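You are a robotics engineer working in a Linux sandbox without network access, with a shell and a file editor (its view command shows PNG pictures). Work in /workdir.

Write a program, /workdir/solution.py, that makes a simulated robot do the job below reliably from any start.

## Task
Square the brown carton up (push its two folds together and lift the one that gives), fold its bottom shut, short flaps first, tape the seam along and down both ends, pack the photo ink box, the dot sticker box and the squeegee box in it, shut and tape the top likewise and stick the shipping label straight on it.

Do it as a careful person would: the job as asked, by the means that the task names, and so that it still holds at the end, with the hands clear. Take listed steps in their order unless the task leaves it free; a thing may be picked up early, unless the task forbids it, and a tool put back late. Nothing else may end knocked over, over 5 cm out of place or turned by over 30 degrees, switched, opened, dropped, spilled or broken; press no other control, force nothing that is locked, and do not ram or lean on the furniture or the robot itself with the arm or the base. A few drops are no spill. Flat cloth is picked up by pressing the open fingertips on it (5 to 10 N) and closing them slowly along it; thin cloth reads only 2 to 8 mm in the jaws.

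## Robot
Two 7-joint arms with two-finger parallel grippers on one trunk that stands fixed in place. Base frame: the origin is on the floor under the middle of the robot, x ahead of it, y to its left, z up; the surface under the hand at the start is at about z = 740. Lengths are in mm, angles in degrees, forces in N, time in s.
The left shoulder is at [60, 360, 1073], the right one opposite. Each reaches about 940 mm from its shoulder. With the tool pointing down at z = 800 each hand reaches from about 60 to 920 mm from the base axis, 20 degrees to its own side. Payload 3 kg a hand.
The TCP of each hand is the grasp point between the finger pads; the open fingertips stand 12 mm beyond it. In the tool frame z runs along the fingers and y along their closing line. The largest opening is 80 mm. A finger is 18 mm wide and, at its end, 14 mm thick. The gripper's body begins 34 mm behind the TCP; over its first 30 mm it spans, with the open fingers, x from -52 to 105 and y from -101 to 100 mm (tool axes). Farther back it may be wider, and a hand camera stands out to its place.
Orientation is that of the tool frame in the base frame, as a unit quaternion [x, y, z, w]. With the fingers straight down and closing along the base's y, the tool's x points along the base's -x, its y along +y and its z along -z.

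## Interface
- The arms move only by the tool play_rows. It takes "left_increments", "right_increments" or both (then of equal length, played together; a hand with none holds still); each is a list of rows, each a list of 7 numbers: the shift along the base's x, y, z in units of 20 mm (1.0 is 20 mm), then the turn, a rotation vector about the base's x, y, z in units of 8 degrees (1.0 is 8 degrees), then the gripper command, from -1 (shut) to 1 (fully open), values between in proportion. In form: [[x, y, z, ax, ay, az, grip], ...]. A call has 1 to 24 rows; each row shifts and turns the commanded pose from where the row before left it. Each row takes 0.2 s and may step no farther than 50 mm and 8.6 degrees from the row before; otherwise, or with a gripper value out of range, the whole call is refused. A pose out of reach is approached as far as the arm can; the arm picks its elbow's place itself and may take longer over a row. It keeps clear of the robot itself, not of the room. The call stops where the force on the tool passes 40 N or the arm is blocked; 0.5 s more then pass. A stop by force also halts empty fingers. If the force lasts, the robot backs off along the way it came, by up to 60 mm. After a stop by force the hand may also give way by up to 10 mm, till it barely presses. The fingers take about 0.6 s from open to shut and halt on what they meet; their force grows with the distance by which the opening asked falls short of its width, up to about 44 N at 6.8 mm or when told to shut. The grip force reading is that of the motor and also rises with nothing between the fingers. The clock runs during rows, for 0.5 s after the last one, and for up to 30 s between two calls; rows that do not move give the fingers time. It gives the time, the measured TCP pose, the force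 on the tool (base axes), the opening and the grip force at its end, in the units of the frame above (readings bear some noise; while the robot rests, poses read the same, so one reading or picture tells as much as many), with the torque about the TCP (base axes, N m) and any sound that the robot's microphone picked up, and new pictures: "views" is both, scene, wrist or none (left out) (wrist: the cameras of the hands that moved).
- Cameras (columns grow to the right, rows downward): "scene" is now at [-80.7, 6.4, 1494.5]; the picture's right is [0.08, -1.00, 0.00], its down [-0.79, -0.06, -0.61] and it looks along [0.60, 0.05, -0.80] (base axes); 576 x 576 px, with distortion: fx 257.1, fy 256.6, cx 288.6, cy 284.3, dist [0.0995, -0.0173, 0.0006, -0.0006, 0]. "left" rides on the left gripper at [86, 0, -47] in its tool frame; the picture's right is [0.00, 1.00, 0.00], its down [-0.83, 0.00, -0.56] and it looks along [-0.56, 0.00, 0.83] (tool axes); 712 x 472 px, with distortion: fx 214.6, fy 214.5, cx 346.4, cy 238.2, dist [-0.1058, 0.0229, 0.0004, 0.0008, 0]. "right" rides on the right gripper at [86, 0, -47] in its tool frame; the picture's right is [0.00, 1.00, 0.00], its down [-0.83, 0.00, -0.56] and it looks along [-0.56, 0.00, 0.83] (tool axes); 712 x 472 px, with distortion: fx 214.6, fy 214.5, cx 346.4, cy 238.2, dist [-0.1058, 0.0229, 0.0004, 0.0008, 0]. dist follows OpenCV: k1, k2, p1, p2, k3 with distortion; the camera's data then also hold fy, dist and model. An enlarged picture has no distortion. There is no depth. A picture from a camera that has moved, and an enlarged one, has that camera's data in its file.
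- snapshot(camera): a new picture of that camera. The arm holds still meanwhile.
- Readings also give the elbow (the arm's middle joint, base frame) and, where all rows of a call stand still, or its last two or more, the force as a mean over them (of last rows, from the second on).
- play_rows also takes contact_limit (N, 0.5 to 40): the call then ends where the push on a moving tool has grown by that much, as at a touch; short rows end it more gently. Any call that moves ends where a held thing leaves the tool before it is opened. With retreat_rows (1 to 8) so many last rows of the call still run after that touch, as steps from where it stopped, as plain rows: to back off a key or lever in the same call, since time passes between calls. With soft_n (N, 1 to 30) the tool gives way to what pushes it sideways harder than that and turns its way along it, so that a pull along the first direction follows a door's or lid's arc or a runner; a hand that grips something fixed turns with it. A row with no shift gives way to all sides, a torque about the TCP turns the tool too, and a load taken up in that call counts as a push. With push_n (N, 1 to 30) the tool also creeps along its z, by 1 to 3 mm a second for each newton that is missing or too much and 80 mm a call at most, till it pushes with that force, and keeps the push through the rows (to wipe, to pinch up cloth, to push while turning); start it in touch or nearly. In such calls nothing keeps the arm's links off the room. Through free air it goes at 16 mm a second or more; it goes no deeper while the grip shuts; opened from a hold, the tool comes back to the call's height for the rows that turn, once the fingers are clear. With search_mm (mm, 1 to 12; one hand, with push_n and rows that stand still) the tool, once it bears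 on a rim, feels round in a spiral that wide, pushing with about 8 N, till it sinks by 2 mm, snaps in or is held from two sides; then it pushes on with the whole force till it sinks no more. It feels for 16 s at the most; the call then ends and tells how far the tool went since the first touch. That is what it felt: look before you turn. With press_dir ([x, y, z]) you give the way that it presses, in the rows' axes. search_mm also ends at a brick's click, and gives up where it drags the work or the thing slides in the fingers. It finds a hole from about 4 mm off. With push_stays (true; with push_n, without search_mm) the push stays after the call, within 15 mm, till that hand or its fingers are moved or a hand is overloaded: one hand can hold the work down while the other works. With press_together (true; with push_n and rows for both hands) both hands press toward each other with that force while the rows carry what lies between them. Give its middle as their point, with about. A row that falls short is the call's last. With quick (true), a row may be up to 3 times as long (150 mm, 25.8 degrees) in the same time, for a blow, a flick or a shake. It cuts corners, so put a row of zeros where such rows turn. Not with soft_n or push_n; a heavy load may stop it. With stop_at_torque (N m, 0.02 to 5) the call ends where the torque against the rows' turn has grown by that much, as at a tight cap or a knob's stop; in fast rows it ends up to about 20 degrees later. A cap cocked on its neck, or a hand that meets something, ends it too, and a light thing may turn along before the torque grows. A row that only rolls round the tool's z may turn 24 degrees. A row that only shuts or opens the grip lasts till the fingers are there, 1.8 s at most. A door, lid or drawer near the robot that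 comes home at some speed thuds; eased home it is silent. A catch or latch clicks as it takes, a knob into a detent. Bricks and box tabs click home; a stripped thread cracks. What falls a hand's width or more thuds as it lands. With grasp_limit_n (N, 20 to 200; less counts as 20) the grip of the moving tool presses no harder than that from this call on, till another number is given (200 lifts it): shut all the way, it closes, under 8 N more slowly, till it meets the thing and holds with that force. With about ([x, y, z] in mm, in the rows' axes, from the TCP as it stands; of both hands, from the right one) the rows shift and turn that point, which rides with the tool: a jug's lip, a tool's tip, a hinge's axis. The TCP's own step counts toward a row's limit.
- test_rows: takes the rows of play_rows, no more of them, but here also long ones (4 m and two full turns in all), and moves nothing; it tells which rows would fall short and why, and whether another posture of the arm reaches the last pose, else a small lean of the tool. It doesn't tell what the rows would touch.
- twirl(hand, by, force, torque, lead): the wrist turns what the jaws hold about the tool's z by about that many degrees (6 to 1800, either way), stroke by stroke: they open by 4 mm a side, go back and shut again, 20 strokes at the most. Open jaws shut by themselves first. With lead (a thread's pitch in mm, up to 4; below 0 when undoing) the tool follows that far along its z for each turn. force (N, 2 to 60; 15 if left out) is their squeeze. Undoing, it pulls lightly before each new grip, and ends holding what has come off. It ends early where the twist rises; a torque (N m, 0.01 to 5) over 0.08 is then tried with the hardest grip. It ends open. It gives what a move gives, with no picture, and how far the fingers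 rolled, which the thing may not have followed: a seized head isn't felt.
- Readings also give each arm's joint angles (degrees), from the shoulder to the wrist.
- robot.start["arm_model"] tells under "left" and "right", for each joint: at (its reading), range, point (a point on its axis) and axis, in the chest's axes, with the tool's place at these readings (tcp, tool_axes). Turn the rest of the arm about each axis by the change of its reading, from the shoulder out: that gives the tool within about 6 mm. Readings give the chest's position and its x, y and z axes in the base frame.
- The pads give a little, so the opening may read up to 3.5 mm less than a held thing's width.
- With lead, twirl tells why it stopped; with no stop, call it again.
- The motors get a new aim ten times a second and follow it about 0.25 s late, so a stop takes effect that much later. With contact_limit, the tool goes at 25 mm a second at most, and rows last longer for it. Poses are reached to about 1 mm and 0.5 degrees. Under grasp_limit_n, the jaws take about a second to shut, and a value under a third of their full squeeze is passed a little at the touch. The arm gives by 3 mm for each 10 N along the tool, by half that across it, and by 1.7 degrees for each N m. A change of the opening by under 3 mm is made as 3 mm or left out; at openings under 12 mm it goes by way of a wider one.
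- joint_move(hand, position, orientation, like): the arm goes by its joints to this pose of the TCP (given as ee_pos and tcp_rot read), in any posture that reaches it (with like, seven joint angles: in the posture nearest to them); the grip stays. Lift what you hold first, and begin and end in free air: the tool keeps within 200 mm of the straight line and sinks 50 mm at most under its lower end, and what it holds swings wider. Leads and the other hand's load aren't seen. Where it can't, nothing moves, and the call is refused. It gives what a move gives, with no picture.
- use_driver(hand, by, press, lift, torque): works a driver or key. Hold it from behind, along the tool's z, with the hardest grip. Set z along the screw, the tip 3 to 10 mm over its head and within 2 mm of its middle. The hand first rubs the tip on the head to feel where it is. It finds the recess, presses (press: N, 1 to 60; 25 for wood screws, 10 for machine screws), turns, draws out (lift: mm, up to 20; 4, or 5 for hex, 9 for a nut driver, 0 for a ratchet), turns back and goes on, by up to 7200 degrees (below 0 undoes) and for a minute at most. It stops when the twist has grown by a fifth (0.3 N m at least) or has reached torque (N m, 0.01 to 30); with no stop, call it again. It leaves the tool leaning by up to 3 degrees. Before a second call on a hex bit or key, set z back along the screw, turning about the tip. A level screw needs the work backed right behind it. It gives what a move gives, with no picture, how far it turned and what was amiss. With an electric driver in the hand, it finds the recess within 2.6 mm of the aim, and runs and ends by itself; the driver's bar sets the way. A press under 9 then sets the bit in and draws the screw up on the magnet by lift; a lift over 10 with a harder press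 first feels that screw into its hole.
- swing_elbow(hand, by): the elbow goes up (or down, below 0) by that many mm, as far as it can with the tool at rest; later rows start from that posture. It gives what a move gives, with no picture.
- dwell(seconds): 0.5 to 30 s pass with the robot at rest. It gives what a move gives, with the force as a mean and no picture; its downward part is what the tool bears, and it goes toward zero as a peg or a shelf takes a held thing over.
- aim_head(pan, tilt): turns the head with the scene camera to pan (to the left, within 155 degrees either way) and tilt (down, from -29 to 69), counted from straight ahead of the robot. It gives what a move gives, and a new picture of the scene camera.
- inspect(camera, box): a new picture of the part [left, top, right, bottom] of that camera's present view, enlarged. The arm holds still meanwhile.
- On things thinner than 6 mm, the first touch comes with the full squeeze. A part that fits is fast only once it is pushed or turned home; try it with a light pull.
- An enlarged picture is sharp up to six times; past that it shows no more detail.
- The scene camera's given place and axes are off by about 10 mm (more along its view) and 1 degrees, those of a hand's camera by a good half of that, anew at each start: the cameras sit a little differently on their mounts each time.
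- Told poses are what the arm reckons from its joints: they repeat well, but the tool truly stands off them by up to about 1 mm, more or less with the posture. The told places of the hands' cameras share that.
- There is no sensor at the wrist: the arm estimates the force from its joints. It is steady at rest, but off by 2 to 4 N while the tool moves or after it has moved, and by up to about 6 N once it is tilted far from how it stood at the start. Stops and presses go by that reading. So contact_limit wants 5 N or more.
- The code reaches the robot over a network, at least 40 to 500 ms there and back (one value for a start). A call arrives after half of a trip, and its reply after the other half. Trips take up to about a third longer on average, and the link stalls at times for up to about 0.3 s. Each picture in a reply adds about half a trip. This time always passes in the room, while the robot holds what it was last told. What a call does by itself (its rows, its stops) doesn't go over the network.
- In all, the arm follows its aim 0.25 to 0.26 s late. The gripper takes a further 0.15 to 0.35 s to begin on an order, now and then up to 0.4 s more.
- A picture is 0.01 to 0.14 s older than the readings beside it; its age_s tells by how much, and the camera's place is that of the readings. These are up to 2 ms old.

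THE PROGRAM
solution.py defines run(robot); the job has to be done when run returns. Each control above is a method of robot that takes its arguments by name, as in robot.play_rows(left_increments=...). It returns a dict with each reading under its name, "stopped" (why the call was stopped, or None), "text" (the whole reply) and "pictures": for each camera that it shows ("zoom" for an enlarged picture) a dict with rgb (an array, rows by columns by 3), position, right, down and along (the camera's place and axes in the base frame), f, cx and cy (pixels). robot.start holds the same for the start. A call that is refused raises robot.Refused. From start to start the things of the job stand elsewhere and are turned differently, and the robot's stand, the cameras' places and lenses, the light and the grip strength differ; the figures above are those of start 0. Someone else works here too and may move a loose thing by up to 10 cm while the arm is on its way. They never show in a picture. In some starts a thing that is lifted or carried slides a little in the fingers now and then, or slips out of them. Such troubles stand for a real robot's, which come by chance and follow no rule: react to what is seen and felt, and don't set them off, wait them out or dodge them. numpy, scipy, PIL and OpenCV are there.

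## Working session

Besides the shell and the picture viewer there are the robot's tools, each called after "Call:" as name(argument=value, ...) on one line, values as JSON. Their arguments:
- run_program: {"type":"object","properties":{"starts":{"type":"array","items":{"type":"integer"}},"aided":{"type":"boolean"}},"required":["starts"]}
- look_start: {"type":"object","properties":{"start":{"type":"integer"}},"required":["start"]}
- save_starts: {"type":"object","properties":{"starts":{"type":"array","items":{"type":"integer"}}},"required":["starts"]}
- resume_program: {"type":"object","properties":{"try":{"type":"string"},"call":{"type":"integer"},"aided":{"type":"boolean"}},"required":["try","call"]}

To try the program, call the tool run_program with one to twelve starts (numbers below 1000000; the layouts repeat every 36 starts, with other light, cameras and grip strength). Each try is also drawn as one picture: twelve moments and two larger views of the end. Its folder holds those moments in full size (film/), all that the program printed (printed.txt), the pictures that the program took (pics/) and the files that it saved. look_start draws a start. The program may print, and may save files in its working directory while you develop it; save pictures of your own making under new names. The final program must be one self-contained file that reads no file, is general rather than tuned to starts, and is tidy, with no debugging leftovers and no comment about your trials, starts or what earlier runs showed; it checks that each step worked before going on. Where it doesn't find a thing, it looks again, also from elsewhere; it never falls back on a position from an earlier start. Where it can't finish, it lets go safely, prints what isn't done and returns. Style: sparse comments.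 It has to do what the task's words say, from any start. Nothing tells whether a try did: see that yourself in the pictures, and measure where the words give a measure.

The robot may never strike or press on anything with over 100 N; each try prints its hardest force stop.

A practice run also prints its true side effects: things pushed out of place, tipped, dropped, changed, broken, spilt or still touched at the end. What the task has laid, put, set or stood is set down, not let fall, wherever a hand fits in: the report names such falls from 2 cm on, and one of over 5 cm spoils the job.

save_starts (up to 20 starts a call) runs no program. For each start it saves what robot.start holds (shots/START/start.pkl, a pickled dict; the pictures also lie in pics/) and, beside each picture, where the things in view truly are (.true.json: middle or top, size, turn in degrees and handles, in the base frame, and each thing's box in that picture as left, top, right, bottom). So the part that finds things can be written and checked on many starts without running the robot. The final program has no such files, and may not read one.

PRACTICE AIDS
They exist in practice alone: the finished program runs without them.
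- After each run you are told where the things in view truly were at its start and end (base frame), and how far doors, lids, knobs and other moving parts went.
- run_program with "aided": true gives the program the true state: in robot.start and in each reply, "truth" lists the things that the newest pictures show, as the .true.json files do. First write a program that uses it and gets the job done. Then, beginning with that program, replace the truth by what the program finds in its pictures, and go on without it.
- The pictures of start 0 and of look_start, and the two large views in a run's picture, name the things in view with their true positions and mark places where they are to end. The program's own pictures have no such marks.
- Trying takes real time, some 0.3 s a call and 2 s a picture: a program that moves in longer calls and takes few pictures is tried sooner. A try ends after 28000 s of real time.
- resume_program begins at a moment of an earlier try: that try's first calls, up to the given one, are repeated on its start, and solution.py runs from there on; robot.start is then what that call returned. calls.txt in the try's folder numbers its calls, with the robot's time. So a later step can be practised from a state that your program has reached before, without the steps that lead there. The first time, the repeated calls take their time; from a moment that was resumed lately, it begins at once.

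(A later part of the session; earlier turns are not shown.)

```bash
cd /workdir && cat src/00_base.py src/10_arm.py
```

```text
"""Squares up a flat carton, tapes its bottom, packs it, tapes its top and labels it."""
import copy
import itertools
import cv2
import numpy as np
from scipy.spatial.transform import Rotation

TABLE=740.0
HANDS=('left','right')
OTHER={'left':'right','right':'left'}
SIDE={'left':1,'right':-1}
Z=np.array([0.0,0.0,1.0])

class Trouble(Exception):
    """A step did not go as planned."""

def vec(*values): return np.array(values,float)
def norm(v,axis=-1): return np.linalg.norm(v,axis=axis)
def unit(v): return np.asarray(v,float)/norm(v)
def sin(a): return np.sin(np.radians(a))
def cos(a): return np.cos(np.radians(a))
def heading(a): return vec(cos(a),sin(a),0)
def bearing(v): return float(np.degrees(np.arctan2(v[1],v[0])))
def wrap(a,period=360): return (a+period/2)%period-period/2
def turn(axis,angle): return Rotation.from_rotvec(unit(axis)*np.radians(angle)).as_matrix()
def spin(a): return np.array([[cos(a),-sin(a),0],[sin(a),cos(a),0],[0,0,1]])
def on_table(p): return vec(p[0],p[1],TABLE)

def frame(z,x):
    z=unit(z); x=unit(x-z*np.dot(x,z))
    return np.column_stack([x,np.cross(z,x),z])

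def lean(toward,angle,camera_low=True):
    """Fingers down and tipped toward a level direction, closing across it."""
    x=toward*cos(angle)+Z*sin(angle)
    return frame(toward*sin(angle)-Z*cos(angle),-x if camera_low else x)

def tip(point,R,opening=0):
    """The pose whose lowest fingertip corner is level with the point."""
    return point-12*R[:,2]+Z*(9*abs(R[2,0])+(opening/2+14)*abs(R[2,1])),R,opening

def shifted(pose,by,opening=None): return pose[0]+by,pose[1],pose[2] if opening is None else opening

def ease(n):
    k=np.arange(n); speed=np.minimum(1,np.minimum((k+1)/2,(n-k-0.5)/2.5))
    return np.cumsum(speed)/speed.sum()

class Glide:
    """A straight move; the tool's z swings the short way and the tool rolls about it."""
    def __init__(self,a,b,long_way=False):
        self.p,self.R,self.shift,self.opening=a[0],a[1],b[0]-a[0],b[2]
        axis=np.cross(a[1][:,2],b[1][:,2])
        self.swing=axis/(norm(axis)+1e-12)*np.arctan2(norm(axis),a[1][:,2]@b[1][:,2])
        self.roll=bearing((Rotation.from_rotvec(self.swing).as_matrix()@a[1]).T@b[1][:,0])
        if long_way: self.roll-=360*np.sign(self.roll)
    def at(self,k): return self.p+self.shift*k,Rotation.from_rotvec(self.swing*k).as_matrix()@self.R@spin(self.roll*k),self.opening
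    def steps(self,mm,degrees): return max(norm(self.shift)/mm,np.hypot(self.roll,np.degrees(norm(self.swing)))/degrees)

class Box:
    def __init__(self,middle,axes,half): self.middle,self.axes,self.half=middle,axes,np.asarray(half,float)
    def distance(self,points):
        q=abs((points-self.middle)@self.axes)-self.half
        return norm(np.maximum(q,0))+np.minimum(q.max(-1),0)

def shell(low,high,pitch):
    axes=[np.linspace(a,b,int((b-a)/pitch)+2) for a,b in zip(low,high)]
    points=np.stack(np.meshgrid(*axes),-1).reshape(-1,3)
    return points[((points==low)|(points==high)).any(1)]

FINGER=shell((-9,0,-37),(9,1,12),7)
PALM=np.vstack([shell((-21,-101,-100),(21,101,-35),12),shell((-31,-45,-110),(31,45,-70),15),shell((-52,-15,-85),(-30,15,-48),10),
                shell((75,-14,-85),(105,14,-56),10),shell((21,-6,-80),(75,6,-62),12),
                [44*heading(a)-Z*z for a in range(0,360,20) for z in range(110,230,15)]])

def hand_points(pose):
    finger=FINGER.copy(); finger[:,1]=pose[2]/2+finger[:,1]*np.interp(finger[:,2],[-37,12],[25,14])
    return pose[0]+np.vstack([finger,finger*(1,-1,1),PALM])@pose[1].T

def clearance(poses,boxes):
    points=np.vstack([hand_points(pose) for pose in poses]); gap=40
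    for box in boxes:
        near=points[abs((points-box.middle)@box.axes[:,2])<box.half[2]+gap]
        gap=box.distance(near).min(initial=gap)
    return gap

class Arm:
    """Kinematics of one arm for many postures at once, with balls for its bulk."""
    RADII=vec(*[60]*8,35,35,60,60,46,46,46,26,26,26,26,20,20,26,26,50,25)
    BENDS=np.vstack([np.zeros(7),np.random.default_rng(0).uniform(-1,1,(40,7))*(60,50,60,30,60,50,30)])
    CORES=np.r_[RADII[:-4],12,12,RADII[-2:]]
    EMPTY=np.array([(0,0,-150)]*2)
    def __init__(self,model,chest,side):
        self.side=side; self.zero=np.array(model['at']); self.low,self.high=(np.array(model['range'])+(5.0,-5.0)).T
        self.points=np.array(model['point'])+chest; self.axes=np.array([unit(a) for a in model['axis']])
        self.tcp=np.array(model['tcp'])+chest; self.tool=Rotation.from_matrix(np.array(model['tool_axes']).T).as_matrix()
        self.load=Arm.EMPTY
        self.cross=[np.cross(np.eye(3),a) for a in self.axes]
        self.seeds=self.low+(self.high-self.low)*np.random.default_rng(0).uniform(0.12,0.88,(90,7))
    def forward(self,q):
        n=len(q); R=np.tile(np.eye(3),(n,1,1)); t=np.zeros((n,3)); points,axes=np.empty((2,n,7,3))
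        angle=(q-self.zero)[:,:,None,None]; s,c=sin(angle),1-cos(angle)
        for i,K in enumerate(self.cross):
            points[:,i]=R@self.points[i]+t; axes[:,i]=R@self.axes[i]
            R=R+R@(s[:,i]*K+c[:,i]*(K@K)); t=points[:,i]-R@self.points[i]
        return R@self.tcp+t,R@self.tool,points,axes
    def solve(self,pose,q,rounds):
        """Least joint motion toward a pose; a joint at its end stays there."""
        for k in range(rounds+1):
            state=p,R,points,axes=self.forward(q)
            miss=np.hstack([(pose[0]-p)/1000,Rotation.from_matrix(pose[1]@R.transpose(0,2,1)).as_rotvec()])
            if k==rounds: return q,norm(miss*[1000,1000,1000,300,300,300]),state
            J=np.concatenate([np.cross(axes,p[:,None]-points)/1000,axes],2)
            for _ in range(2):
                change=(J@np.linalg.solve(J.transpose(0,2,1)@J+1e-5*np.eye(6),miss[...,None]))[...,0]
                stuck=np.where(change>0,q>=self.high,q<=self.low); J[stuck]=0
                if not stuck.any(): break
            q=np.clip(q+np.degrees(change*np.minimum(1,0.4/(abs(change).max(1,keepdims=True)+1e-9))),self.low,self.high)
    def postures(self,pose,q):
        kept=[]; seeds=np.vstack([q,self.seeds])
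        for rounds in (22,8):
            found,miss,_=self.solve(pose,seeds,rounds)
            for x in found[(miss<2)&(abs(found[:,[0,2]]).max(1)<140)]:
                if not kept or abs(x-kept).max(1).min()>7: kept.append(x)
            if not kept: break
            seeds=np.repeat(kept,3,0); seeds+=np.random.default_rng(0).normal(0,16,seeds.shape)
        return np.array(kept).reshape(-1,7)
    def balls(self,state):
        p,R,P,W=state; W=W*np.where(np.arange(7)%2,1,-self.side)[:,None]
        C=[P[:,2]-k*W[:,2] for k in (220,150,80)]+[P[:,3]+k*W[:,3] for k in (-60,0,60)]+[P[:,4]-k*W[:,4] for k in (300,220)]
        C+=[P[:,4]-k*W[:,4]-75*W[:,5] for k in (150,80)]+[P[:,5]+k*W[:,5] for k in (-70,10)]+[P[:,6]-k*W[:,6] for k in (160,95,30)]
        C+=[p+R@vec(0,y,-70) for y in (-75,-25,25,75)]+[p+R@vec(90,0,-68),p+R@vec(-35,0,-68),p+R@vec(0,28,-12),p+R@vec(0,-28,-12)]+[p+R@x for x in self.load]
        return np.stack(C,1)
    def comfort(self,q,state):
        """Degrees left to the joint limits; less where the shoulder is wound up, the arm stretched or the elbow near the table or the head's post."""
        elbow=state[2][:,3]; stretch=norm(state[2][:,5]-state[2][:,1]); limits=4+np.minimum(q-self.low,self.high-q).min(1)
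        return np.min([limits,8+(135-abs(q[:,[0,2]]).max(1))/2,720-stretch,q[:,3]-20,(elbow[:,2]-930)/5,(norm(elbow[:,:2]-(-110,0))-160)/3],0)
    def spare(self,pose):
        """How much farther the wrist could reach."""
        way=pose[0]-210*pose[1][:,2]-self.points[1]; axial=way@pose[1][:,2]
        return 720-np.hypot(axial,np.sqrt(way@way-axial**2)-88)
    def follow(self,poses,q):
        score=np.full(len(q),30.0); trace=[]
        for pose in poses:
            was=q; q,miss,state=self.solve(pose,q,3); trace.append(self.balls(state))
            score=np.min([score,self.comfort(q,state),np.where(miss>3,-50,99),(50-abs(q-was).max(1))/2],0)
        return q,score,np.stack(trace,1)

def apart(a,b):
    """Score for the gap between two arms' ball traces."""
    a,b,radii=a[...,:-4,:],b[...,:-4,:],Arm.RADII[:-4]
    square=(a*a).sum(-1)[...,None]+(b*b).sum(-1)[...,None,:]-2*a@np.swapaxes(b,-1,-2)
    return ((np.sqrt(abs(square))-radii[:,None]-radii).min((-3,-2,-1))-10)/1.5

def dense(steps,held):
    """Closely spaced poses of both hands along steps, each a dict of poses by hand."""
    path={h:[steps[0].get(h,held[h])] for h in HANDS}
    for step in steps[1:]:
        glides={h:Glide(path[h][-1],step.get(h,path[h][-1])) for h in HANDS}
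        n=int(max(g.steps(40,10) for g in glides.values()))+1
        for h,g in glides.items(): path[h]+=[g.at(k/n) for k in range(1,n+1)]
    return path

class Way:
    """One arm's way to the start of a path: a glide or joint moves, and the postures these end in."""
    def __init__(self,glide,postures,cost,score,transit):
        self.glide,self.postures,self.cost,self.score,self.transit=glide,postures,cost,score,transit
        self.trace=self.end=None

class Plan:
    def __init__(self,score,value,rise,entry,ways,order):
        self.score,self.value,self.rise,self.entry,self.ways,self.order=score,value,rise,entry,ways,order
        self.elbow_room=apart(ways['left'].trace,ways['right'].trace)

class Bot:
    """Moves the two arms by absolute poses (place, axes, opening)."""
    def __init__(self,robot,start):
        self.robot,self.last=robot,robot.start
        self.arm={h:Arm(start['arm_model'][h],np.array(start['chest position']),SIDE[h]) for h in HANDS}
        self.aim={h:self.pose(h) for h in HANDS}
        self.room=[]; self.heard=''
    def pose(self,h): return np.array(self.last[h+'_ee_pos']),Rotation.from_quat(self.last[h+'_tcp_rot']).as_matrix(),self.width(h)
    def width(self,h): return self.last[h+'_grip_width']
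    def force(self,h): return np.array(self.last[h+'_wrist_force'])
    def squeeze(self,left): return (self.force('left')-self.force('right'))@left/2
    def torque(self,h): return np.array(self.last[h+'_torque'])
    def joints(self,h): return np.array(self.last[h+'_joint angles'])
    def balls(self,h): return self.arm[h].balls(self.arm[h].forward(self.joints(h)[None]))[0]

    def play(self,steps,**options):
        """One row for each step. Returns whether a touch, where one is asked for, ended the move."""
        rows={h:[] for h in steps[0]}
        for step in steps:
            for h,(p,R,opening) in step.items():
                twist=Rotation.from_matrix(R@self.aim[h][1].T).as_rotvec(degrees=True)
                rows[h].append(np.r_[(p-self.aim[h][0])/20,twist/8,np.clip(opening/40-1,-1,1)].tolist()); self.aim[h]=p,R,opening
        for i in range(0,len(steps),24):
            try:
                self.last=self.robot.play_rows(**{h+'_increments':rows[h][i:i+24] for h in rows},**options)
                self.heard+=str(self.last.get('heard',''))
                fault=self.last['stopped'] or next((str(v) for k,v in self.last.items() if 'out of reach' in k),None)
                touched='contact_limit' in options and bool(self.last['stopped']) and 'left the tool' not in fault
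            except self.robot.Refused as refusal: fault,touched=str(refusal),False
            if fault:
                for h in rows: self.aim[h]=self.pose(h)[:2]+self.aim[h][2:]
                if touched: return True
                raise Trouble(fault)
        return False
    def sweep(self,glides,step=45,swing=8.4,hold=0,**options):
        need=max(g.steps(step,swing) for g in glides.values()); n=1 if need*step<=6 else 3
        while np.diff(np.r_[0,ease(n)]).max()*need>1: n+=1
        return self.play([{h:g.at(k) for h,g in glides.items()} for k in np.r_[ease(n),np.ones(hold)]],**options)
    def go(self,poses,**options): return self.sweep({h:Glide(self.aim[h],pose) for h,pose in poses.items()},**options)
    def settle(self,poses,**options):
        """The same, and later moves make up for what the unloaded arms fell short by."""
        self.go(poses,hold=1,**options)
        for h in poses: self.aim[h]=self.pose(h)[:2]+self.aim[h][2:]
    def grip(self,h,opening,**options): self.go({h:shifted(self.aim[h],0,opening)},hold=2,**options)

    def raised(self,h,pose,ceiling):
        lowest=np.r_[hand_points(pose)[:,2],pose[0][2]+self.arm[h].load@pose[1][2]-Arm.RADII[-2:]].min()
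        if lowest>=ceiling: return pose
        pose=shifted(pose,Z*(ceiling-lowest)); inward=unit((self.arm[h].points[1]-pose[0])*(1,1,0))
        return shifted(pose,inward*max(0,25-self.arm[h].spare(pose))*1.2)
    def free(self,trace):
        """Score for the gap between ball traces and the room."""
        gap=(trace[...,:15,2]-Arm.RADII[:15]-TABLE).min((-2,-1))
        for box in self.room: gap=np.minimum(gap,(box.distance(trace)-Arm.CORES).min((-2,-1)))
        return gap/1.5
    def passable(self,trace,ceiling,slack):
        dip=(trace[...,2]-Arm.RADII)[...,6:].min((-2,-1))-ceiling
        return np.minimum(self.free(trace)+slack,40+dip)
    def ways(self,h,rise,entry,ceiling):
        arm=self.arm[h]; q=self.joints(h)[None]
        if entry is None: return [Way(None,q,0,30,self.balls(h)[None].repeat(11,0))]
        up=Glide(self.aim[h],rise); q=arm.follow([up.at(k) for k in np.linspace(0,1,6)],q)[0]; out=[]
        slack=max(0,20-arm.comfort(q,arm.forward(q))[0]); fade=np.linspace(1,0,11)
        for long_way in (False,True):
            glide=Glide(rise,entry,long_way); n=10*(int(glide.steps(40,10)/10)+1)
            if abs(glide.roll)<300:
                end,score,trace=arm.follow([glide.at(k/n) for k in range(n+1)],q); trace=trace[0,::n//10]
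                out.append(Way(glide,end,long_way,min(score[0]+min(slack,15)*(score[0]>0),self.passable(trace,ceiling,slack)),trace))
        ends=arm.postures(entry,q); stops=np.vstack([ends,arm.postures(rise,q)[::2]])
        for end in ends:
            middle=(q+end)/2
            for vias in (middle,np.vstack([middle+Arm.BENDS,stops])):
                lines=end+(q-end)*fade[:,None]+(vias-middle)[:,None]*(1-abs(2*fade-1))[:,None]; state=arm.forward(lines.reshape(-1,7))
                traces=arm.balls(state).reshape(len(vias),11,-1,3); comfort=arm.comfort(lines.reshape(-1,7),state).reshape(-1,11)
                scores=np.minimum((comfort+slack*fade).min(1),self.passable(traces,ceiling,slack))
                wander=norm(state[0].reshape(-1,11,1,3)-np.linspace(rise[0],entry[0],11)).min(2).max(1)
                costs=2+np.maximum(wander-100,0)/25+norm(vias-q)/80+norm(vias-end)/80; i=(np.minimum(scores,18)-costs).argmax()
                if scores[i]>min(comfort[0,-1],15)-2 and wander[i]<130: break
            out.append(Way(None,lines[i,[5,10] if i else [10]],costs[i],scores[i],traces[i]))
        return out
    def options(self,h,ways,poses):
        ends,scores,traces=self.arm[h].follow(poses,np.array([way.postures[-1] for way in ways]))
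        for way,end,score,trace in zip(ways,ends,np.minimum(scores,self.free(traces)),traces):
            way.end,way.score,way.trace=end,min(way.score,score),trace
        return ways
    def best_trace(self,h,poses):
        """Score and ball trace of the arm's best posture for a path, from wherever."""
        starts=self.arm[h].postures(poses[0],self.joints(h))
        if not len(starts): return -50,None
        _,scores,traces=self.arm[h].follow(poses,starts); scores=np.minimum(scores,self.free(traces))
        return scores.max(),traces[scores.argmax()]
    def plan(self,steps,ceiling,later=None):
        """Picks postures for the hands in the first step that last through all steps.

        The hands get there above the ceiling. Later steps are those that the left arm
        goes on to without a break, while the right one starts anew."""
        rise={h:self.raised(h,self.aim[h],ceiling) for h in steps[0]}
        entry={h:self.raised(h,steps[0][h],ceiling) for h in steps[0]}
        path=dense([entry]+steps,self.aim)
        ways={h:self.options(h,self.ways(h,rise.get(h),entry.get(h),ceiling),path[h]) for h in HANDS}
        if later:
            path=dense(later,{h:path[h][-1] for h in HANDS}); right=self.best_trace('right',path['right'])[1]
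            _,scores,traces=self.arm['left'].follow(path['left'],np.array([way.end for way in ways['left']]))
            if right is not None: scores=np.minimum(scores,apart(traces,right))
            for way,score in zip(ways['left'],np.minimum(scores,self.free(traces))): way.score=min(way.score,score)
        best=None; shortlist=[sorted(ways[h],key=lambda way:way.cost-min(way.score,20))[:12] for h in HANDS]
        for a,b in itertools.product(*shortlist):
            if best and min(a.score,b.score,20)-a.cost-b.cost<=best.value: continue
            orders=[(min(apart(a.transit,b.transit[:1]),apart(a.transit[-1:],b.transit),20),HANDS),
                    (min(apart(a.transit[:1],b.transit),apart(a.transit,b.transit[-1:]),20),HANDS[::-1])]
            if a.glide and b.glide: orders.insert(0,(min(apart(a.transit,b.transit),20),None))
            passing,order=max(orders,key=lambda o:o[0])
            score=min(a.score,b.score,passing,apart(a.trace,b.trace)); value=score-a.cost-b.cost
            if not best or value>best.value: best=Plan(score,value,rise,entry,dict(left=a,right=b),order)
        return best
    def enter(self,plan):
        """Takes the hands over the ceiling to above the first step of a plan."""
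        if plan is None or plan.score<0: raise Trouble('no posture fits the move')
        if any(norm(plan.rise[h][0]-self.aim[h][0])>1 for h in plan.rise): self.go(plan.rise)
        if plan.order is None: self.sweep({h:plan.ways[h].glide for h in HANDS})
        for h in plan.order or ():
            if plan.ways[h].glide: self.sweep({h:plan.ways[h].glide})
            elif h in plan.entry:
                for posture in plan.ways[h].postures: self.swing(h,posture)
    def swing(self,h,posture,splits=2):
        """A joint move, in parts where the tool would stray far from the straight line or the robot finds no way."""
        q=self.joints(h); p,R=self.arm[h].forward(np.array([q,(q+posture)/2,posture]))[:2]
        whole=not splits or norm(p[1]-(p[0]+p[2])/2)<140
        if whole:
            try: self.last=self.robot.joint_move(hand=h,position=p[2].tolist(),orientation=Rotation.from_matrix(R[2]).as_quat().tolist(),like=posture.tolist())
            except self.robot.Refused as refusal:
                if not splits: raise Trouble(str(refusal)) from None
                whole=False
        if not whole: self.swing(h,(q+posture)/2,splits-1); self.swing(h,posture,splits-1)
        self.aim[h]=self.pose(h)[:2]+self.aim[h][2:]
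        if self.last['stopped']: raise Trouble(self.last['stopped'])
    def best(self,choices,ceiling,good=10):
        """Plans (steps, note) pairs in turn until one is good; returns the best plan and its note."""
        plans=[]
        for steps,note in choices:
            plans.append((self.plan(steps,ceiling),note))
            if plans[-1][0].score>=good: break
        return max(plans,key=lambda x:x[0].score,default=(None,None))
    def spare(self,steps): return min(self.arm[h].spare(pose) for step in steps for h,pose in step.items())
    def approach(self,steps,ceiling,later=None):
        """Takes the hands to above the first step; if that is a tight fit, by way of their places aside."""
        plan=self.plan(steps,ceiling,later); empty={h:ASIDE[h] for h in steps[0] if self.aim[h][2]>0}
        if plan.score<min(6,plan.elbow_room) and empty:
            detour=self.plan([empty],ceiling)
            if detour.score>plan.score: self.enter(detour); plan=self.plan(steps,ceiling,later)
        self.enter(plan)
    def ready(self,steps,ceiling): self.approach(steps,ceiling); self.go(steps[0])
```

```bash
cd /workdir && cat src/20_things.py src/30_poses.py src/40_job.py
```

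```text
CARD=3.5
ITEMS={'photo ink box':(105,42,42),'dot sticker box':(58,56,38),'squeegee box':(90,54,24)}
SIZES=dict(ITEMS,feeder=(120,118,75))
LABEL_HEIGHT=75

class Thing:
    def like(self,**changes):
        other=copy.deepcopy(self); vars(other).update(changes)
        return other
    def near(self,other,mm=12,degrees=6): return norm(self.middle-other.middle)<mm and abs(wrap(self.yaw-other.yaw))<degrees

class Block(Thing):
    """A box that stands on the table, or on something of the given height."""
    def __init__(self,name,middle,yaw,base=0): self.name,self.middle,self.yaw,self.base,self.size=name,on_table(middle),yaw,base,vec(*SIZES[name])
    def box(self): return Box(self.middle+Z*(self.base+self.size[2]/2),spin(self.yaw),self.size/2)
    def outline(self): return self.middle+(shell(-self.size/2,self.size/2,20)+Z*self.size[2]/2)@spin(self.yaw).T

class Carton(Thing):
    """Lying, its middle is that of the wall it lies on. The flaps are the upper ones: left, right, far, near."""
    def __init__(self,middle,yaw,stance='lying',skew=2,flaps=(0,0,0,0)): self.middle,self.yaw,self.stance,self.skew,self.flaps=on_table(middle),yaw,stance,skew,vec(*flaps)
    @property
    def left(self): return -heading(self.yaw)
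    @property
    def far(self): return heading(self.yaw+90)
    @property
    def top(self): return 178.75 if self.stance=='inverted' else 104.75
    @property
    def ceiling(self): return TABLE+50+(160*sin(self.skew) if self.stance=='lying' else self.top+75*cos(self.flaps).max())
    def at(self,along,across,up=0): return self.middle+self.left*along+self.far*across+Z*(self.top+up)
    def outline(self):
        """Points round its foot."""
        side=-self.left*cos(self.skew)+self.far*sin(self.skew)
        if self.stance=='lying': return self.middle-self.left*75+shell((-180,-126,0),(180,126,10),20)@spin(self.yaw).T
        return self.middle+shell((-108,-78,0),(108,78,10),20)@np.array([self.left,side,Z])
    def plates(self):
        u,v,up,base=-self.left,self.far,Z,self.middle+Z*(self.top-52.5)
        if self.stance=='lying':
            v,up=Z,-self.far; base=self.middle+u*75*cos(self.skew)+Z*(75*sin(self.skew)+CARD+2)
        side=u*cos(self.skew)+v*sin(self.skew); out=u*sin(self.skew)-v*cos(self.skew); plates=[]
        walls=[(-105*u-1.75*out,-out,side,75,72,0),(105*u+1.75*out,out,side,75,72,0),(75*side+1.75*v,v,u,106,105,1.75),(-75*side-1.75*v,-v,u,106,105,1.75)]
        for (offset,normal,edge,half,flap_half,lift),angle in zip(walls,self.flaps):
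            plates.append(Box(base+offset,np.column_stack([normal,edge,up]),(1.75,half,50.75)))
            along=up*cos(angle)-normal*sin(angle)
            plates.append(Box(base+offset+up*(49+lift)+along*38.5,np.column_stack([np.cross(edge,along),edge,along]),(1.75,flap_half,38.5)))
            if self.stance!='upright': plates.append(Box(base+offset-up*88.5,np.column_stack([normal,edge,up]),(1.75,flap_half,37.75)))
        return plates

class Gun(Thing):
    """The tape gun. Its x runs from the middle of the handle toward the roller, and z is up where it lies."""
    ROLLER=vec(235,-33,0)
    ROLL=vec(127,25,0)
    GRIP=vec(35,0,0),lean(vec(1,0,0),30)
    def __init__(self,middle,yaw): self.middle,self.yaw=on_table(middle),yaw
    def boxes(self):
        parts=(((0,0,29),(60,12,17)),((127,25,29),(55,55,29)),((160,-20,29),(90,28,29)))
        return [Box(self.middle+spin(self.yaw)@vec(*middle),spin(self.yaw),half) for middle,half in parts]
    def grasp(self,along=35,tilt=30,camera_low=True,roll=0,height=29):
        axis=heading(self.yaw)
        return self.middle+Z*height+axis*along,turn(axis,roll)@lean(axis,tilt,camera_low),60

def both(pose): return {h:pose(h) for h in HANDS}
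def right_only(poses): return [dict(right=pose) for pose in poses]

def camera_hand(target,toward,tilt,distance):
    """The hand's camera looks at the target from that far, tipped from the vertical toward a level direction."""
    R=lean(toward,tilt-34)
    return target-distance*(toward*sin(tilt)-Z*cos(tilt))-R@vec(86,0,-47),R,80

ASIDE=dict(left=(vec(420,390,1160),lean(heading(10),15),80),right=(vec(480,-520,1060),lean(heading(25),10),80))

def drag_hands(k,z): return dict(left=(k.middle+k.left*55+Z*z,lean(-k.left,8),0),right=(k.middle-k.left*180+Z*z,lean(k.left,0,False),0))

def fold_hands(k,angle,squeeze=None,z=0,lag=False):
    """A fingertip edge in the crease of each fold of the lying carton, where a squeeze opens it best; the right one carries its fold up."""
    u=-k.left; x=80*np.clip((angle-25)/65,0,1)**1.3; late=np.clip((angle-45)/45,0,1); early=np.interp(angle,[14,45],[1,0])
    if squeeze is None: squeeze=np.interp(angle,[8,25,40],[9,3,0])
    if lag: x,late,early=80,1,0
    tilt=4+30*late+2*(1-early); L,R=lean(u,tilt),lean(-u,18*early-4,False)
    left=k.middle+u*(x+0.8*squeeze-105)+Z*(1.9+18*sin(tilt)+np.interp(angle,[2,6,30],[0,2,3])+z)
    right=k.middle+u*(x-1.2*squeeze+105+150*cos(angle))+Z*(150*sin(angle)-3+6.3*early-8*late+z)
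    return dict(left=(left-12*L[:,2]+9*L[:,0],L,50),right=(right-12*R[:,2]-9*R[:,0],R,50))

def pinch_hands(k,opening=0,z=0,out=75):
    """Each hand on one long flap of the upturned carton."""
    wall=75*(k.far*sin(k.skew)-k.left*cos(k.skew))+1.75*k.far
    return both(lambda h:(k.middle-SIDE[h]*(wall-k.left*out)+Z*(240+z),lean(-k.left*SIDE[h],28),opening))

def short_hands(k,x,z):
    """The back of a finger x inside each short flap's crease."""
    def hand(h):
        inward=-SIDE[h]*k.left; R=frame(inward*sin(10)-Z*cos(10),-k.far)
        return k.at(0,0,z-4.5)+inward*(x-105)-40*(inward*cos(10)+Z*sin(10))-12*R[:,2],R,80
    return both(hand)

def hold_hand(k,z): return tip(k.at(0,-42,z),lean(k.far,8),80)
def far_hand(k,across,z): return tip(k.at(70,across,z),lean(spin(np.interp(across,[65,150],[45,60]))@-k.far,45))
def near_hand(k,across,z): return tip(k.at(-50,-across,z),lean(k.far,12))
def straddle_hand(k,z): return tip(k.at(52,0,z),lean(spin(45)@-k.far,45),70)
def beside_hand(k,z): return tip(k.at(40,60,z),lean(spin(25)@-k.far,40))

def long_arc(angle):
    flared=[(165,22),(158,22),(150,22),(141,27),(133,32),(120,42),(107,52)] if angle<-8 else [(130,57),(118,57),(106,57)]
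    return flared+[(95,57),(85,57),(75,55),(65,50),(56,41),(49,31),(44,20),(40,9),(38,2),(38,-1)]

def long_steps(k):
    far,near=long_arc(k.flaps[2]),long_arc(k.flaps[3])
    steps=[dict(left=far_hand(k,*far[0]),right=hold_hand(k,100)),dict(right=hold_hand(k,-21))]+[dict(left=far_hand(k,*p)) for p in far[::3]]
    steps+=right_only([hold_hand(k,100),near_hand(k,near[0][0],90),near_hand(k,*near[0]),near_hand(k,*near[-1])])
    return steps+[dict(left=straddle_hand(k,-6))]

def gun_hand(k,grip,along,up,pitch):
    """The right hand's pose for the roller's axle over the seam, with the handle ahead and pitched up."""
    x=-cos(pitch)*k.left-sin(pitch)*Z; y=-sin(pitch)*k.left+cos(pitch)*Z; axes=np.column_stack([x,y,np.cross(x,y)])
    return k.at(along,0,up+1.75)+axes@(grip[0]-Gun.ROLLER),axes@grip[1],0

def roller_hand(k,grip,run,pitch,press,drag=2):
    """The same for a point run mm along the tape from mid seam, aimed so that the yielding arm presses with that force."""
    end=np.sign(run); over=abs(run)-108.5; normal=heading(90-end*90*np.clip(over/20,0,1))[:2]
    axle=vec(end*min(abs(run),108.5),-max(over-20,0))+12*normal
    force=press*normal-drag*vec(normal[1],-normal[0])
    lever=200*vec(-sin(pitch),cos(pitch))-33*vec(cos(pitch),sin(pitch))
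    along,up=axle-0.25*(force-(0,3.5))-4.4e-5*(force@lever-315*cos(pitch))*lever
    return gun_hand(k,grip,along,up,pitch)

def tape_steps(k,grip):
    first=[(-150,20,98),(-112,-52,100),(-112,5,100),(-105,9,80),(-40,10,80)]; rest=[(110,9,75),(135,14,60),(130,-4,36),(114,-58,34),(195,-10,55),(170,70,75),(0,90,85)]
    steps=right_only(gun_hand(k,grip,*p) for p in first)+[dict(left=p) for p in (straddle_hand(k,25),beside_hand(k,20),beside_hand(k,-8))]
    return steps+right_only(gun_hand(k,grip,*p) for p in rest)

def clamp_hands(middle,yaw,turned,tilt,squeeze):
    """Both hands' open fingertips on the end walls of a carton that is turned about its seam."""
    up=turn(-heading(yaw),turned)@Z
    def hand(h):
        inward=SIDE[h]*heading(yaw); R=frame(inward*cos(tilt)-up*sin(tilt),-up)
        return middle-inward*(108.5-squeeze+9*abs(sin(tilt)))-12*R[:,2],R,80
    return both(hand)

def flare_hands(k,long,angle,z=0):
    """A finger inside each short or each long flap; of the long ones the left hand takes the near one."""
    def hand(h):
        out,R=SIDE[h]*k.left,lean(k.far,0)
        if long: out,R=(-k.far,lean(-k.left,38,False)) if h=='left' else (k.far,turn(k.left,-10)@lean(k.left,0,False))
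        point=k.at(15*long,0,3.5*long-3.25)+out*(106.75-30*long+54*sin(angle)-2*cos(angle))+Z*(54*cos(angle)+2*sin(angle)+9*abs(R[2,0])+z)
        return point+40*R[:,1]*np.sign(R[:,1]@out)-12*R[:,2],R,80
    return both(hand)

def block_hand(block,angle,tilt,offset=0,roll=0,camera_low=False):
    """A grasp from above, with the fingers tipped toward that angle from the block's length and that far from its middle."""
    toward=heading(block.yaw+angle); R=turn(toward,roll)@lean(toward,tilt,camera_low)
    depth=min(14+27*abs(sin(roll)),block.size[2]-3-9*sin(tilt)-50*abs(sin(roll)))
    return block.middle+Z*(block.base+block.size[2]-depth)+toward*offset-12*R[:,2],R,80

def expect(condition,otherwise):
    if not condition: raise Trouble(otherwise)

class Job:
    def __init__(self,bot,eye):
        self.bot,self.eye=bot,eye
        self.corner=self.along=self.back=self.carton=self.gun=self.gun_home=self.grip=None
        self.blocks={}; self.packed={}
    def place(self,along,back): return self.corner+self.along*along+self.back*back
    def outward(self,spot): return bearing(spot-self.bot.arm['left'].points[1])
    def furnish(self):
        """The wall, with the leaflets that stand before it."""
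        slope=self.back*sin(20)+Z*cos(20); face=np.cross(self.along,slope)
        self.bot.room=[Box(self.place(0,900)+Z*600,np.column_stack([self.along,self.back,Z]),(2000,200,900)),
                       Box(self.place(850,485)+slope*140-face*100,np.column_stack([self.along,slope,face]),(700,140,100))]
    @property
    def ceiling(self): return max(self.carton.ceiling,TABLE+LABEL_HEIGHT+50)
    def others(self,but=None): return [b.box() for b in self.blocks.values() if b is not but]+self.gun.boxes()
    def choose(self,wish,carton_at,steps_of,overhang=15,turns=(0,)):
        """The carton nearest to a wished place that the hands can work on, clear of everything else."""
        best=None; things=self.others()
        shifts=sorted(itertools.product(range(-120,46,15),range(-60,46,15),turns),key=lambda s:norm(vec(*s)*(1,1,3)))
        for shift in shifts:
            value=-norm(vec(*shift)*(1,1,3))/15
            if best and value<=best[0]: break
            k=carton_at(self.place(*np.add(wish,shift[:2]))); k.yaw+=shift[2]; steps=steps_of(k); foot=k.outline()
            value+=min(0,self.bot.spare(steps)-25)+min(0,((foot-self.corner)@self.back).min()+overhang)
            if best and value<=best[0]: continue
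            low=[pose for step in steps for pose in step.values() if pose[0][2]<TABLE+200]
            gap=min([box.distance(foot).min() for box in things]+[clearance(low,things) if low else 99])
            value+=min(0,gap-12)*0.7
            if not best or value>best[0]: best=value,k
        return best[1]
    def taping_place(self,stance,flaps=(0,0,0,0)):
        def steps(k):
            work=long_steps(k)+tape_steps(k,Gun.GRIP)
            if stance=='upright': return work+[clamp_hands(k.middle+Z*70,k.yaw,180,-46,-30)]
            return work+[pinch_hands(k.like(skew=a)) for a in (90,133)]+[short_hands(k,-25,58),clamp_hands(k.middle+Z*100,k.yaw,0,46,-20)]
        return self.choose((340,165),lambda spot:Carton(spot,self.outward(spot)+PAR['dy'],stance,90,flaps),steps)
    def packing_place(self):
        def steps(k): return [flare_hands(k,long,a) for long in (0,1) for a in (-12,90,118)]+[short_hands(k,-98,20),clamp_hands(k.middle+Z*85,k.yaw,180,-36,-20)]
        return self.choose((410,120),lambda spot:Carton(spot,self.outward(spot)+PAR['py'],'upright',90),steps,turns=(0,-8))

    def look(self,thing): self.eye.find(self,thing)
    def hover(self,thing,steps_of,later_of=lambda:None):
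        """Brings the hands above their work on a thing and looks, again if it has moved meanwhile; then on to the first step."""
        for _ in range(3):
            was=thing.like(); self.bot.approach(steps_of(),self.ceiling,later_of()); self.look(thing)
            if thing.near(was): return self.bot.go(steps_of()[0])
        raise Trouble('the thing does not stay in its place')

    def drag(self):
        """Draws the flat carton to a clear place."""
        k=self.carton; bot=self.bot
        def steps(c): return [fold_hands(c,2,-12)]+[fold_hands(c,a) for a in (40,55,70,80,92)]+[fold_hands(c,30,0,30,True)]
        goal=self.choose((360,130),lambda spot:Carton(spot,bearing(self.along)),steps,50,(0,-6,-12))
        if k.near(goal): return
        self.hover(k,lambda:[drag_hands(k,50),drag_hands(k,20),drag_hands(goal,20)])
        bot.go(drag_hands(k,20),step=8); bot.go(drag_hands(goal,20),step=15,swing=3); bot.go(drag_hands(goal,90))
        k.middle,k.yaw=goal.middle,goal.yaw; self.look(k)
        expect(k.near(goal,25,8),'the flat carton did not come along')

    def open_up(self):
        """Pushes the two folds together and lifts the right one, at first by little so that it gives before the whole carton tilts."""
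        k=self.carton; bot=self.bot
        self.hover(k,lambda:[fold_hands(k,2,-12,25)]+[fold_hands(k,a) for a in (2,40,70,92)]+[fold_hands(k,30,0,30,True)])
        bot.settle(fold_hands(k,2,-12,4),step=10); bot.go(fold_hands(k,2,-4),step=4); slack=bot.squeeze(k.left); bot.go(fold_hands(k,2,4),step=3)
        lift=[fold_hands(k,a,s) for a,s in zip((2,3,4,5,6,6,6,6,6,6,6,6),(4,4,4,5,5,6,7,8,9,10,10,10))]
        lift+=[fold_hands(k,a) for a in (7,8,9,10.5,12,14,16,18,20,22.5,25,28,31,33,33)]
        bot.play(lift)
        if bot.squeeze(k.left)-slack>15:
            bot.play(lift[::-1]); bot.go(fold_hands(k,2,-12,1),step=6); raise Trouble('the fold did not give')
        bot.play([fold_hands(k,a) for a in 33+59*ease(15)])
        bot.play(right_only(fold_hands(k,a,0,lag=True)['right'] for a in 92-62*ease(10)))
        bot.go(dict(left=(bot.aim['left'][0]+k.left*40+Z*120,lean(-k.left,10),50),right=shifted(bot.aim['right'],Z*30-k.left*3)))
        k.middle,k.skew=k.middle-k.left*80,41; self.look(k)
        expect(k.skew>25,'the carton stayed flat')

    def stand(self):
        """Takes the carton by its upper bottom flap and stands it bottom up."""
        k=self.carton; bot=self.bot
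        goal=self.choose((375,150),lambda spot:k.like(middle=spot,stance='inverted',skew=k.skew+6),lambda c:[pinch_hands(c),pinch_hands(c,34,55,55)],0)
        def path():
            rise=150*sin(k.skew)+7; grasp=k.middle-k.left*75*cos(k.skew)-k.far*102+Z*rise,frame(k.far,k.left),60
            hang=goal.middle+goal.far*(rise/2+6)+Z*228,spin(goal.yaw-k.yaw)@turn(k.left,90)@grasp[1],0
            return right_only([shifted(grasp,Z*10-k.far*70),grasp,shifted(grasp,Z*120,0),shifted(hang,Z*44),hang])
        self.hover(k,lambda:[dict(path()[0],left=ASIDE['left'])]+path()[1:]); steps=path()
        bot.go(steps[1],step=20); bot.grip('right',0)
        expect(0.8<bot.width('right')<8,'the flap is not in the fingers')
        bot.go(steps[2],step=30); bot.go(steps[3]); bot.go(steps[4],step=12,contact_limit=12)
        bot.grip('right',50); bot.go(dict(right=shifted(bot.aim['right'],Z*90)))
        self.carton=goal; self.look(goal)

    def square(self):
        """Pinches both long flaps, carries the carton to the taping place and shears it past square, so that it springs back square."""
        k=self.carton; bot=self.bot; goal=self.taping_place('inverted')
        def sheared(skew,*args): return pinch_hands(goal.like(skew=skew),*args)
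        def partway(x): return k.like(middle=k.middle+(goal.middle-k.middle)*x,yaw=k.yaw+(goal.yaw-k.yaw)*x,skew=k.skew+(92-k.skew)*x)
        self.hover(k,lambda:[pinch_hands(k,34,55,55),pinch_hands(k),sheared(92),sheared(135),sheared(92,40,60,100)])
        bot.go(pinch_hands(k,34,0,55),step=25); bot.go(pinch_hands(k,12,0,55)); bot.go(pinch_hands(k,12),step=10); bot.go(pinch_hands(k),hold=1)
        expect(all(0.8<bot.width(h)<8 for h in HANDS),'a flap is not in the fingers')
        bot.play([pinch_hands(partway(x),0,4*min(1,4*x,4-4*x)) for x in ease(14)])
        bot.play([sheared(a) for a in 92+43*ease(9)]); bot.play([sheared(a) for a in 135-43*ease(9)])
        bot.go(sheared(92,40)); bot.go(sheared(92,40,60,100))
        self.carton=goal; self.look(goal)
        expect(abs(goal.skew-90)<7,'the carton is not square')

    def fold_short(self):
        """Folds both short flaps at once and past flat, so that they stay low."""
        k=self.carton; bot=self.bot
        arc=[(-25,58),(-16,58),(-4,56),(8,52),(20,45),(30,35),(36,22),(38,8),(36,-4),(32,-13),(28,-19),(25,-22)]
        if k.flaps[:2].min()<-8: arc=[(-98,20),(-86,20),(-76,30),(-61,44),(-43,53)]+arc
        back=[(25,-15),(25,0),(25,20),(20,50),(10,90),(0,110)]
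        self.hover(k,lambda:[short_hands(k,*p) for p in arc[::3]+back[-1:]])
        bot.play([short_hands(k,*p) for p in arc[1:]]); bot.play([short_hands(k,*p) for p in back])
        k.flaps[:2]=65; self.look(k)
        expect(k.flaps[:2].min()>40,'a short flap still stands')

    def fold_long(self):
        """The right hand holds the short flaps flush for the far flap, then folds the near one. The left ends holding both."""
        k=self.carton; bot=self.bot; far,near=long_arc(k.flaps[2]),long_arc(k.flaps[3])
        self.hover(k,lambda:long_steps(k),lambda:tape_steps(k,Gun.GRIP))
        if k.flaps[2:].max()<20: bot.go(dict(right=hold_hand(k,-21)),step=25)
        bot.play([dict(left=far_hand(k,*p)) for p in far[1:]])
        bot.go(dict(left=far_hand(k,38,-6),right=hold_hand(k,100)))
        bot.go(dict(right=near_hand(k,near[0][0]+5,95))); k.flaps[:3]=90; self.look(k)
        bot.go(dict(right=near_hand(k,*near[0])))
        bot.play(right_only(near_hand(k,*p) for p in near[1:]+[(38,-3)]))
        k.flaps[3]=90; self.look(k)
        bot.go(dict(left=shifted(far_hand(k,38,33),0,70))); bot.go(dict(left=straddle_hand(k,33))); bot.go(dict(left=straddle_hand(k,-6)),step=15)
        bot.go(dict(right=shifted(near_hand(k,60,150),-k.left*80))); self.look(k)
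        expect(k.flaps[2:].min()>75,'a long flap is not down')
```

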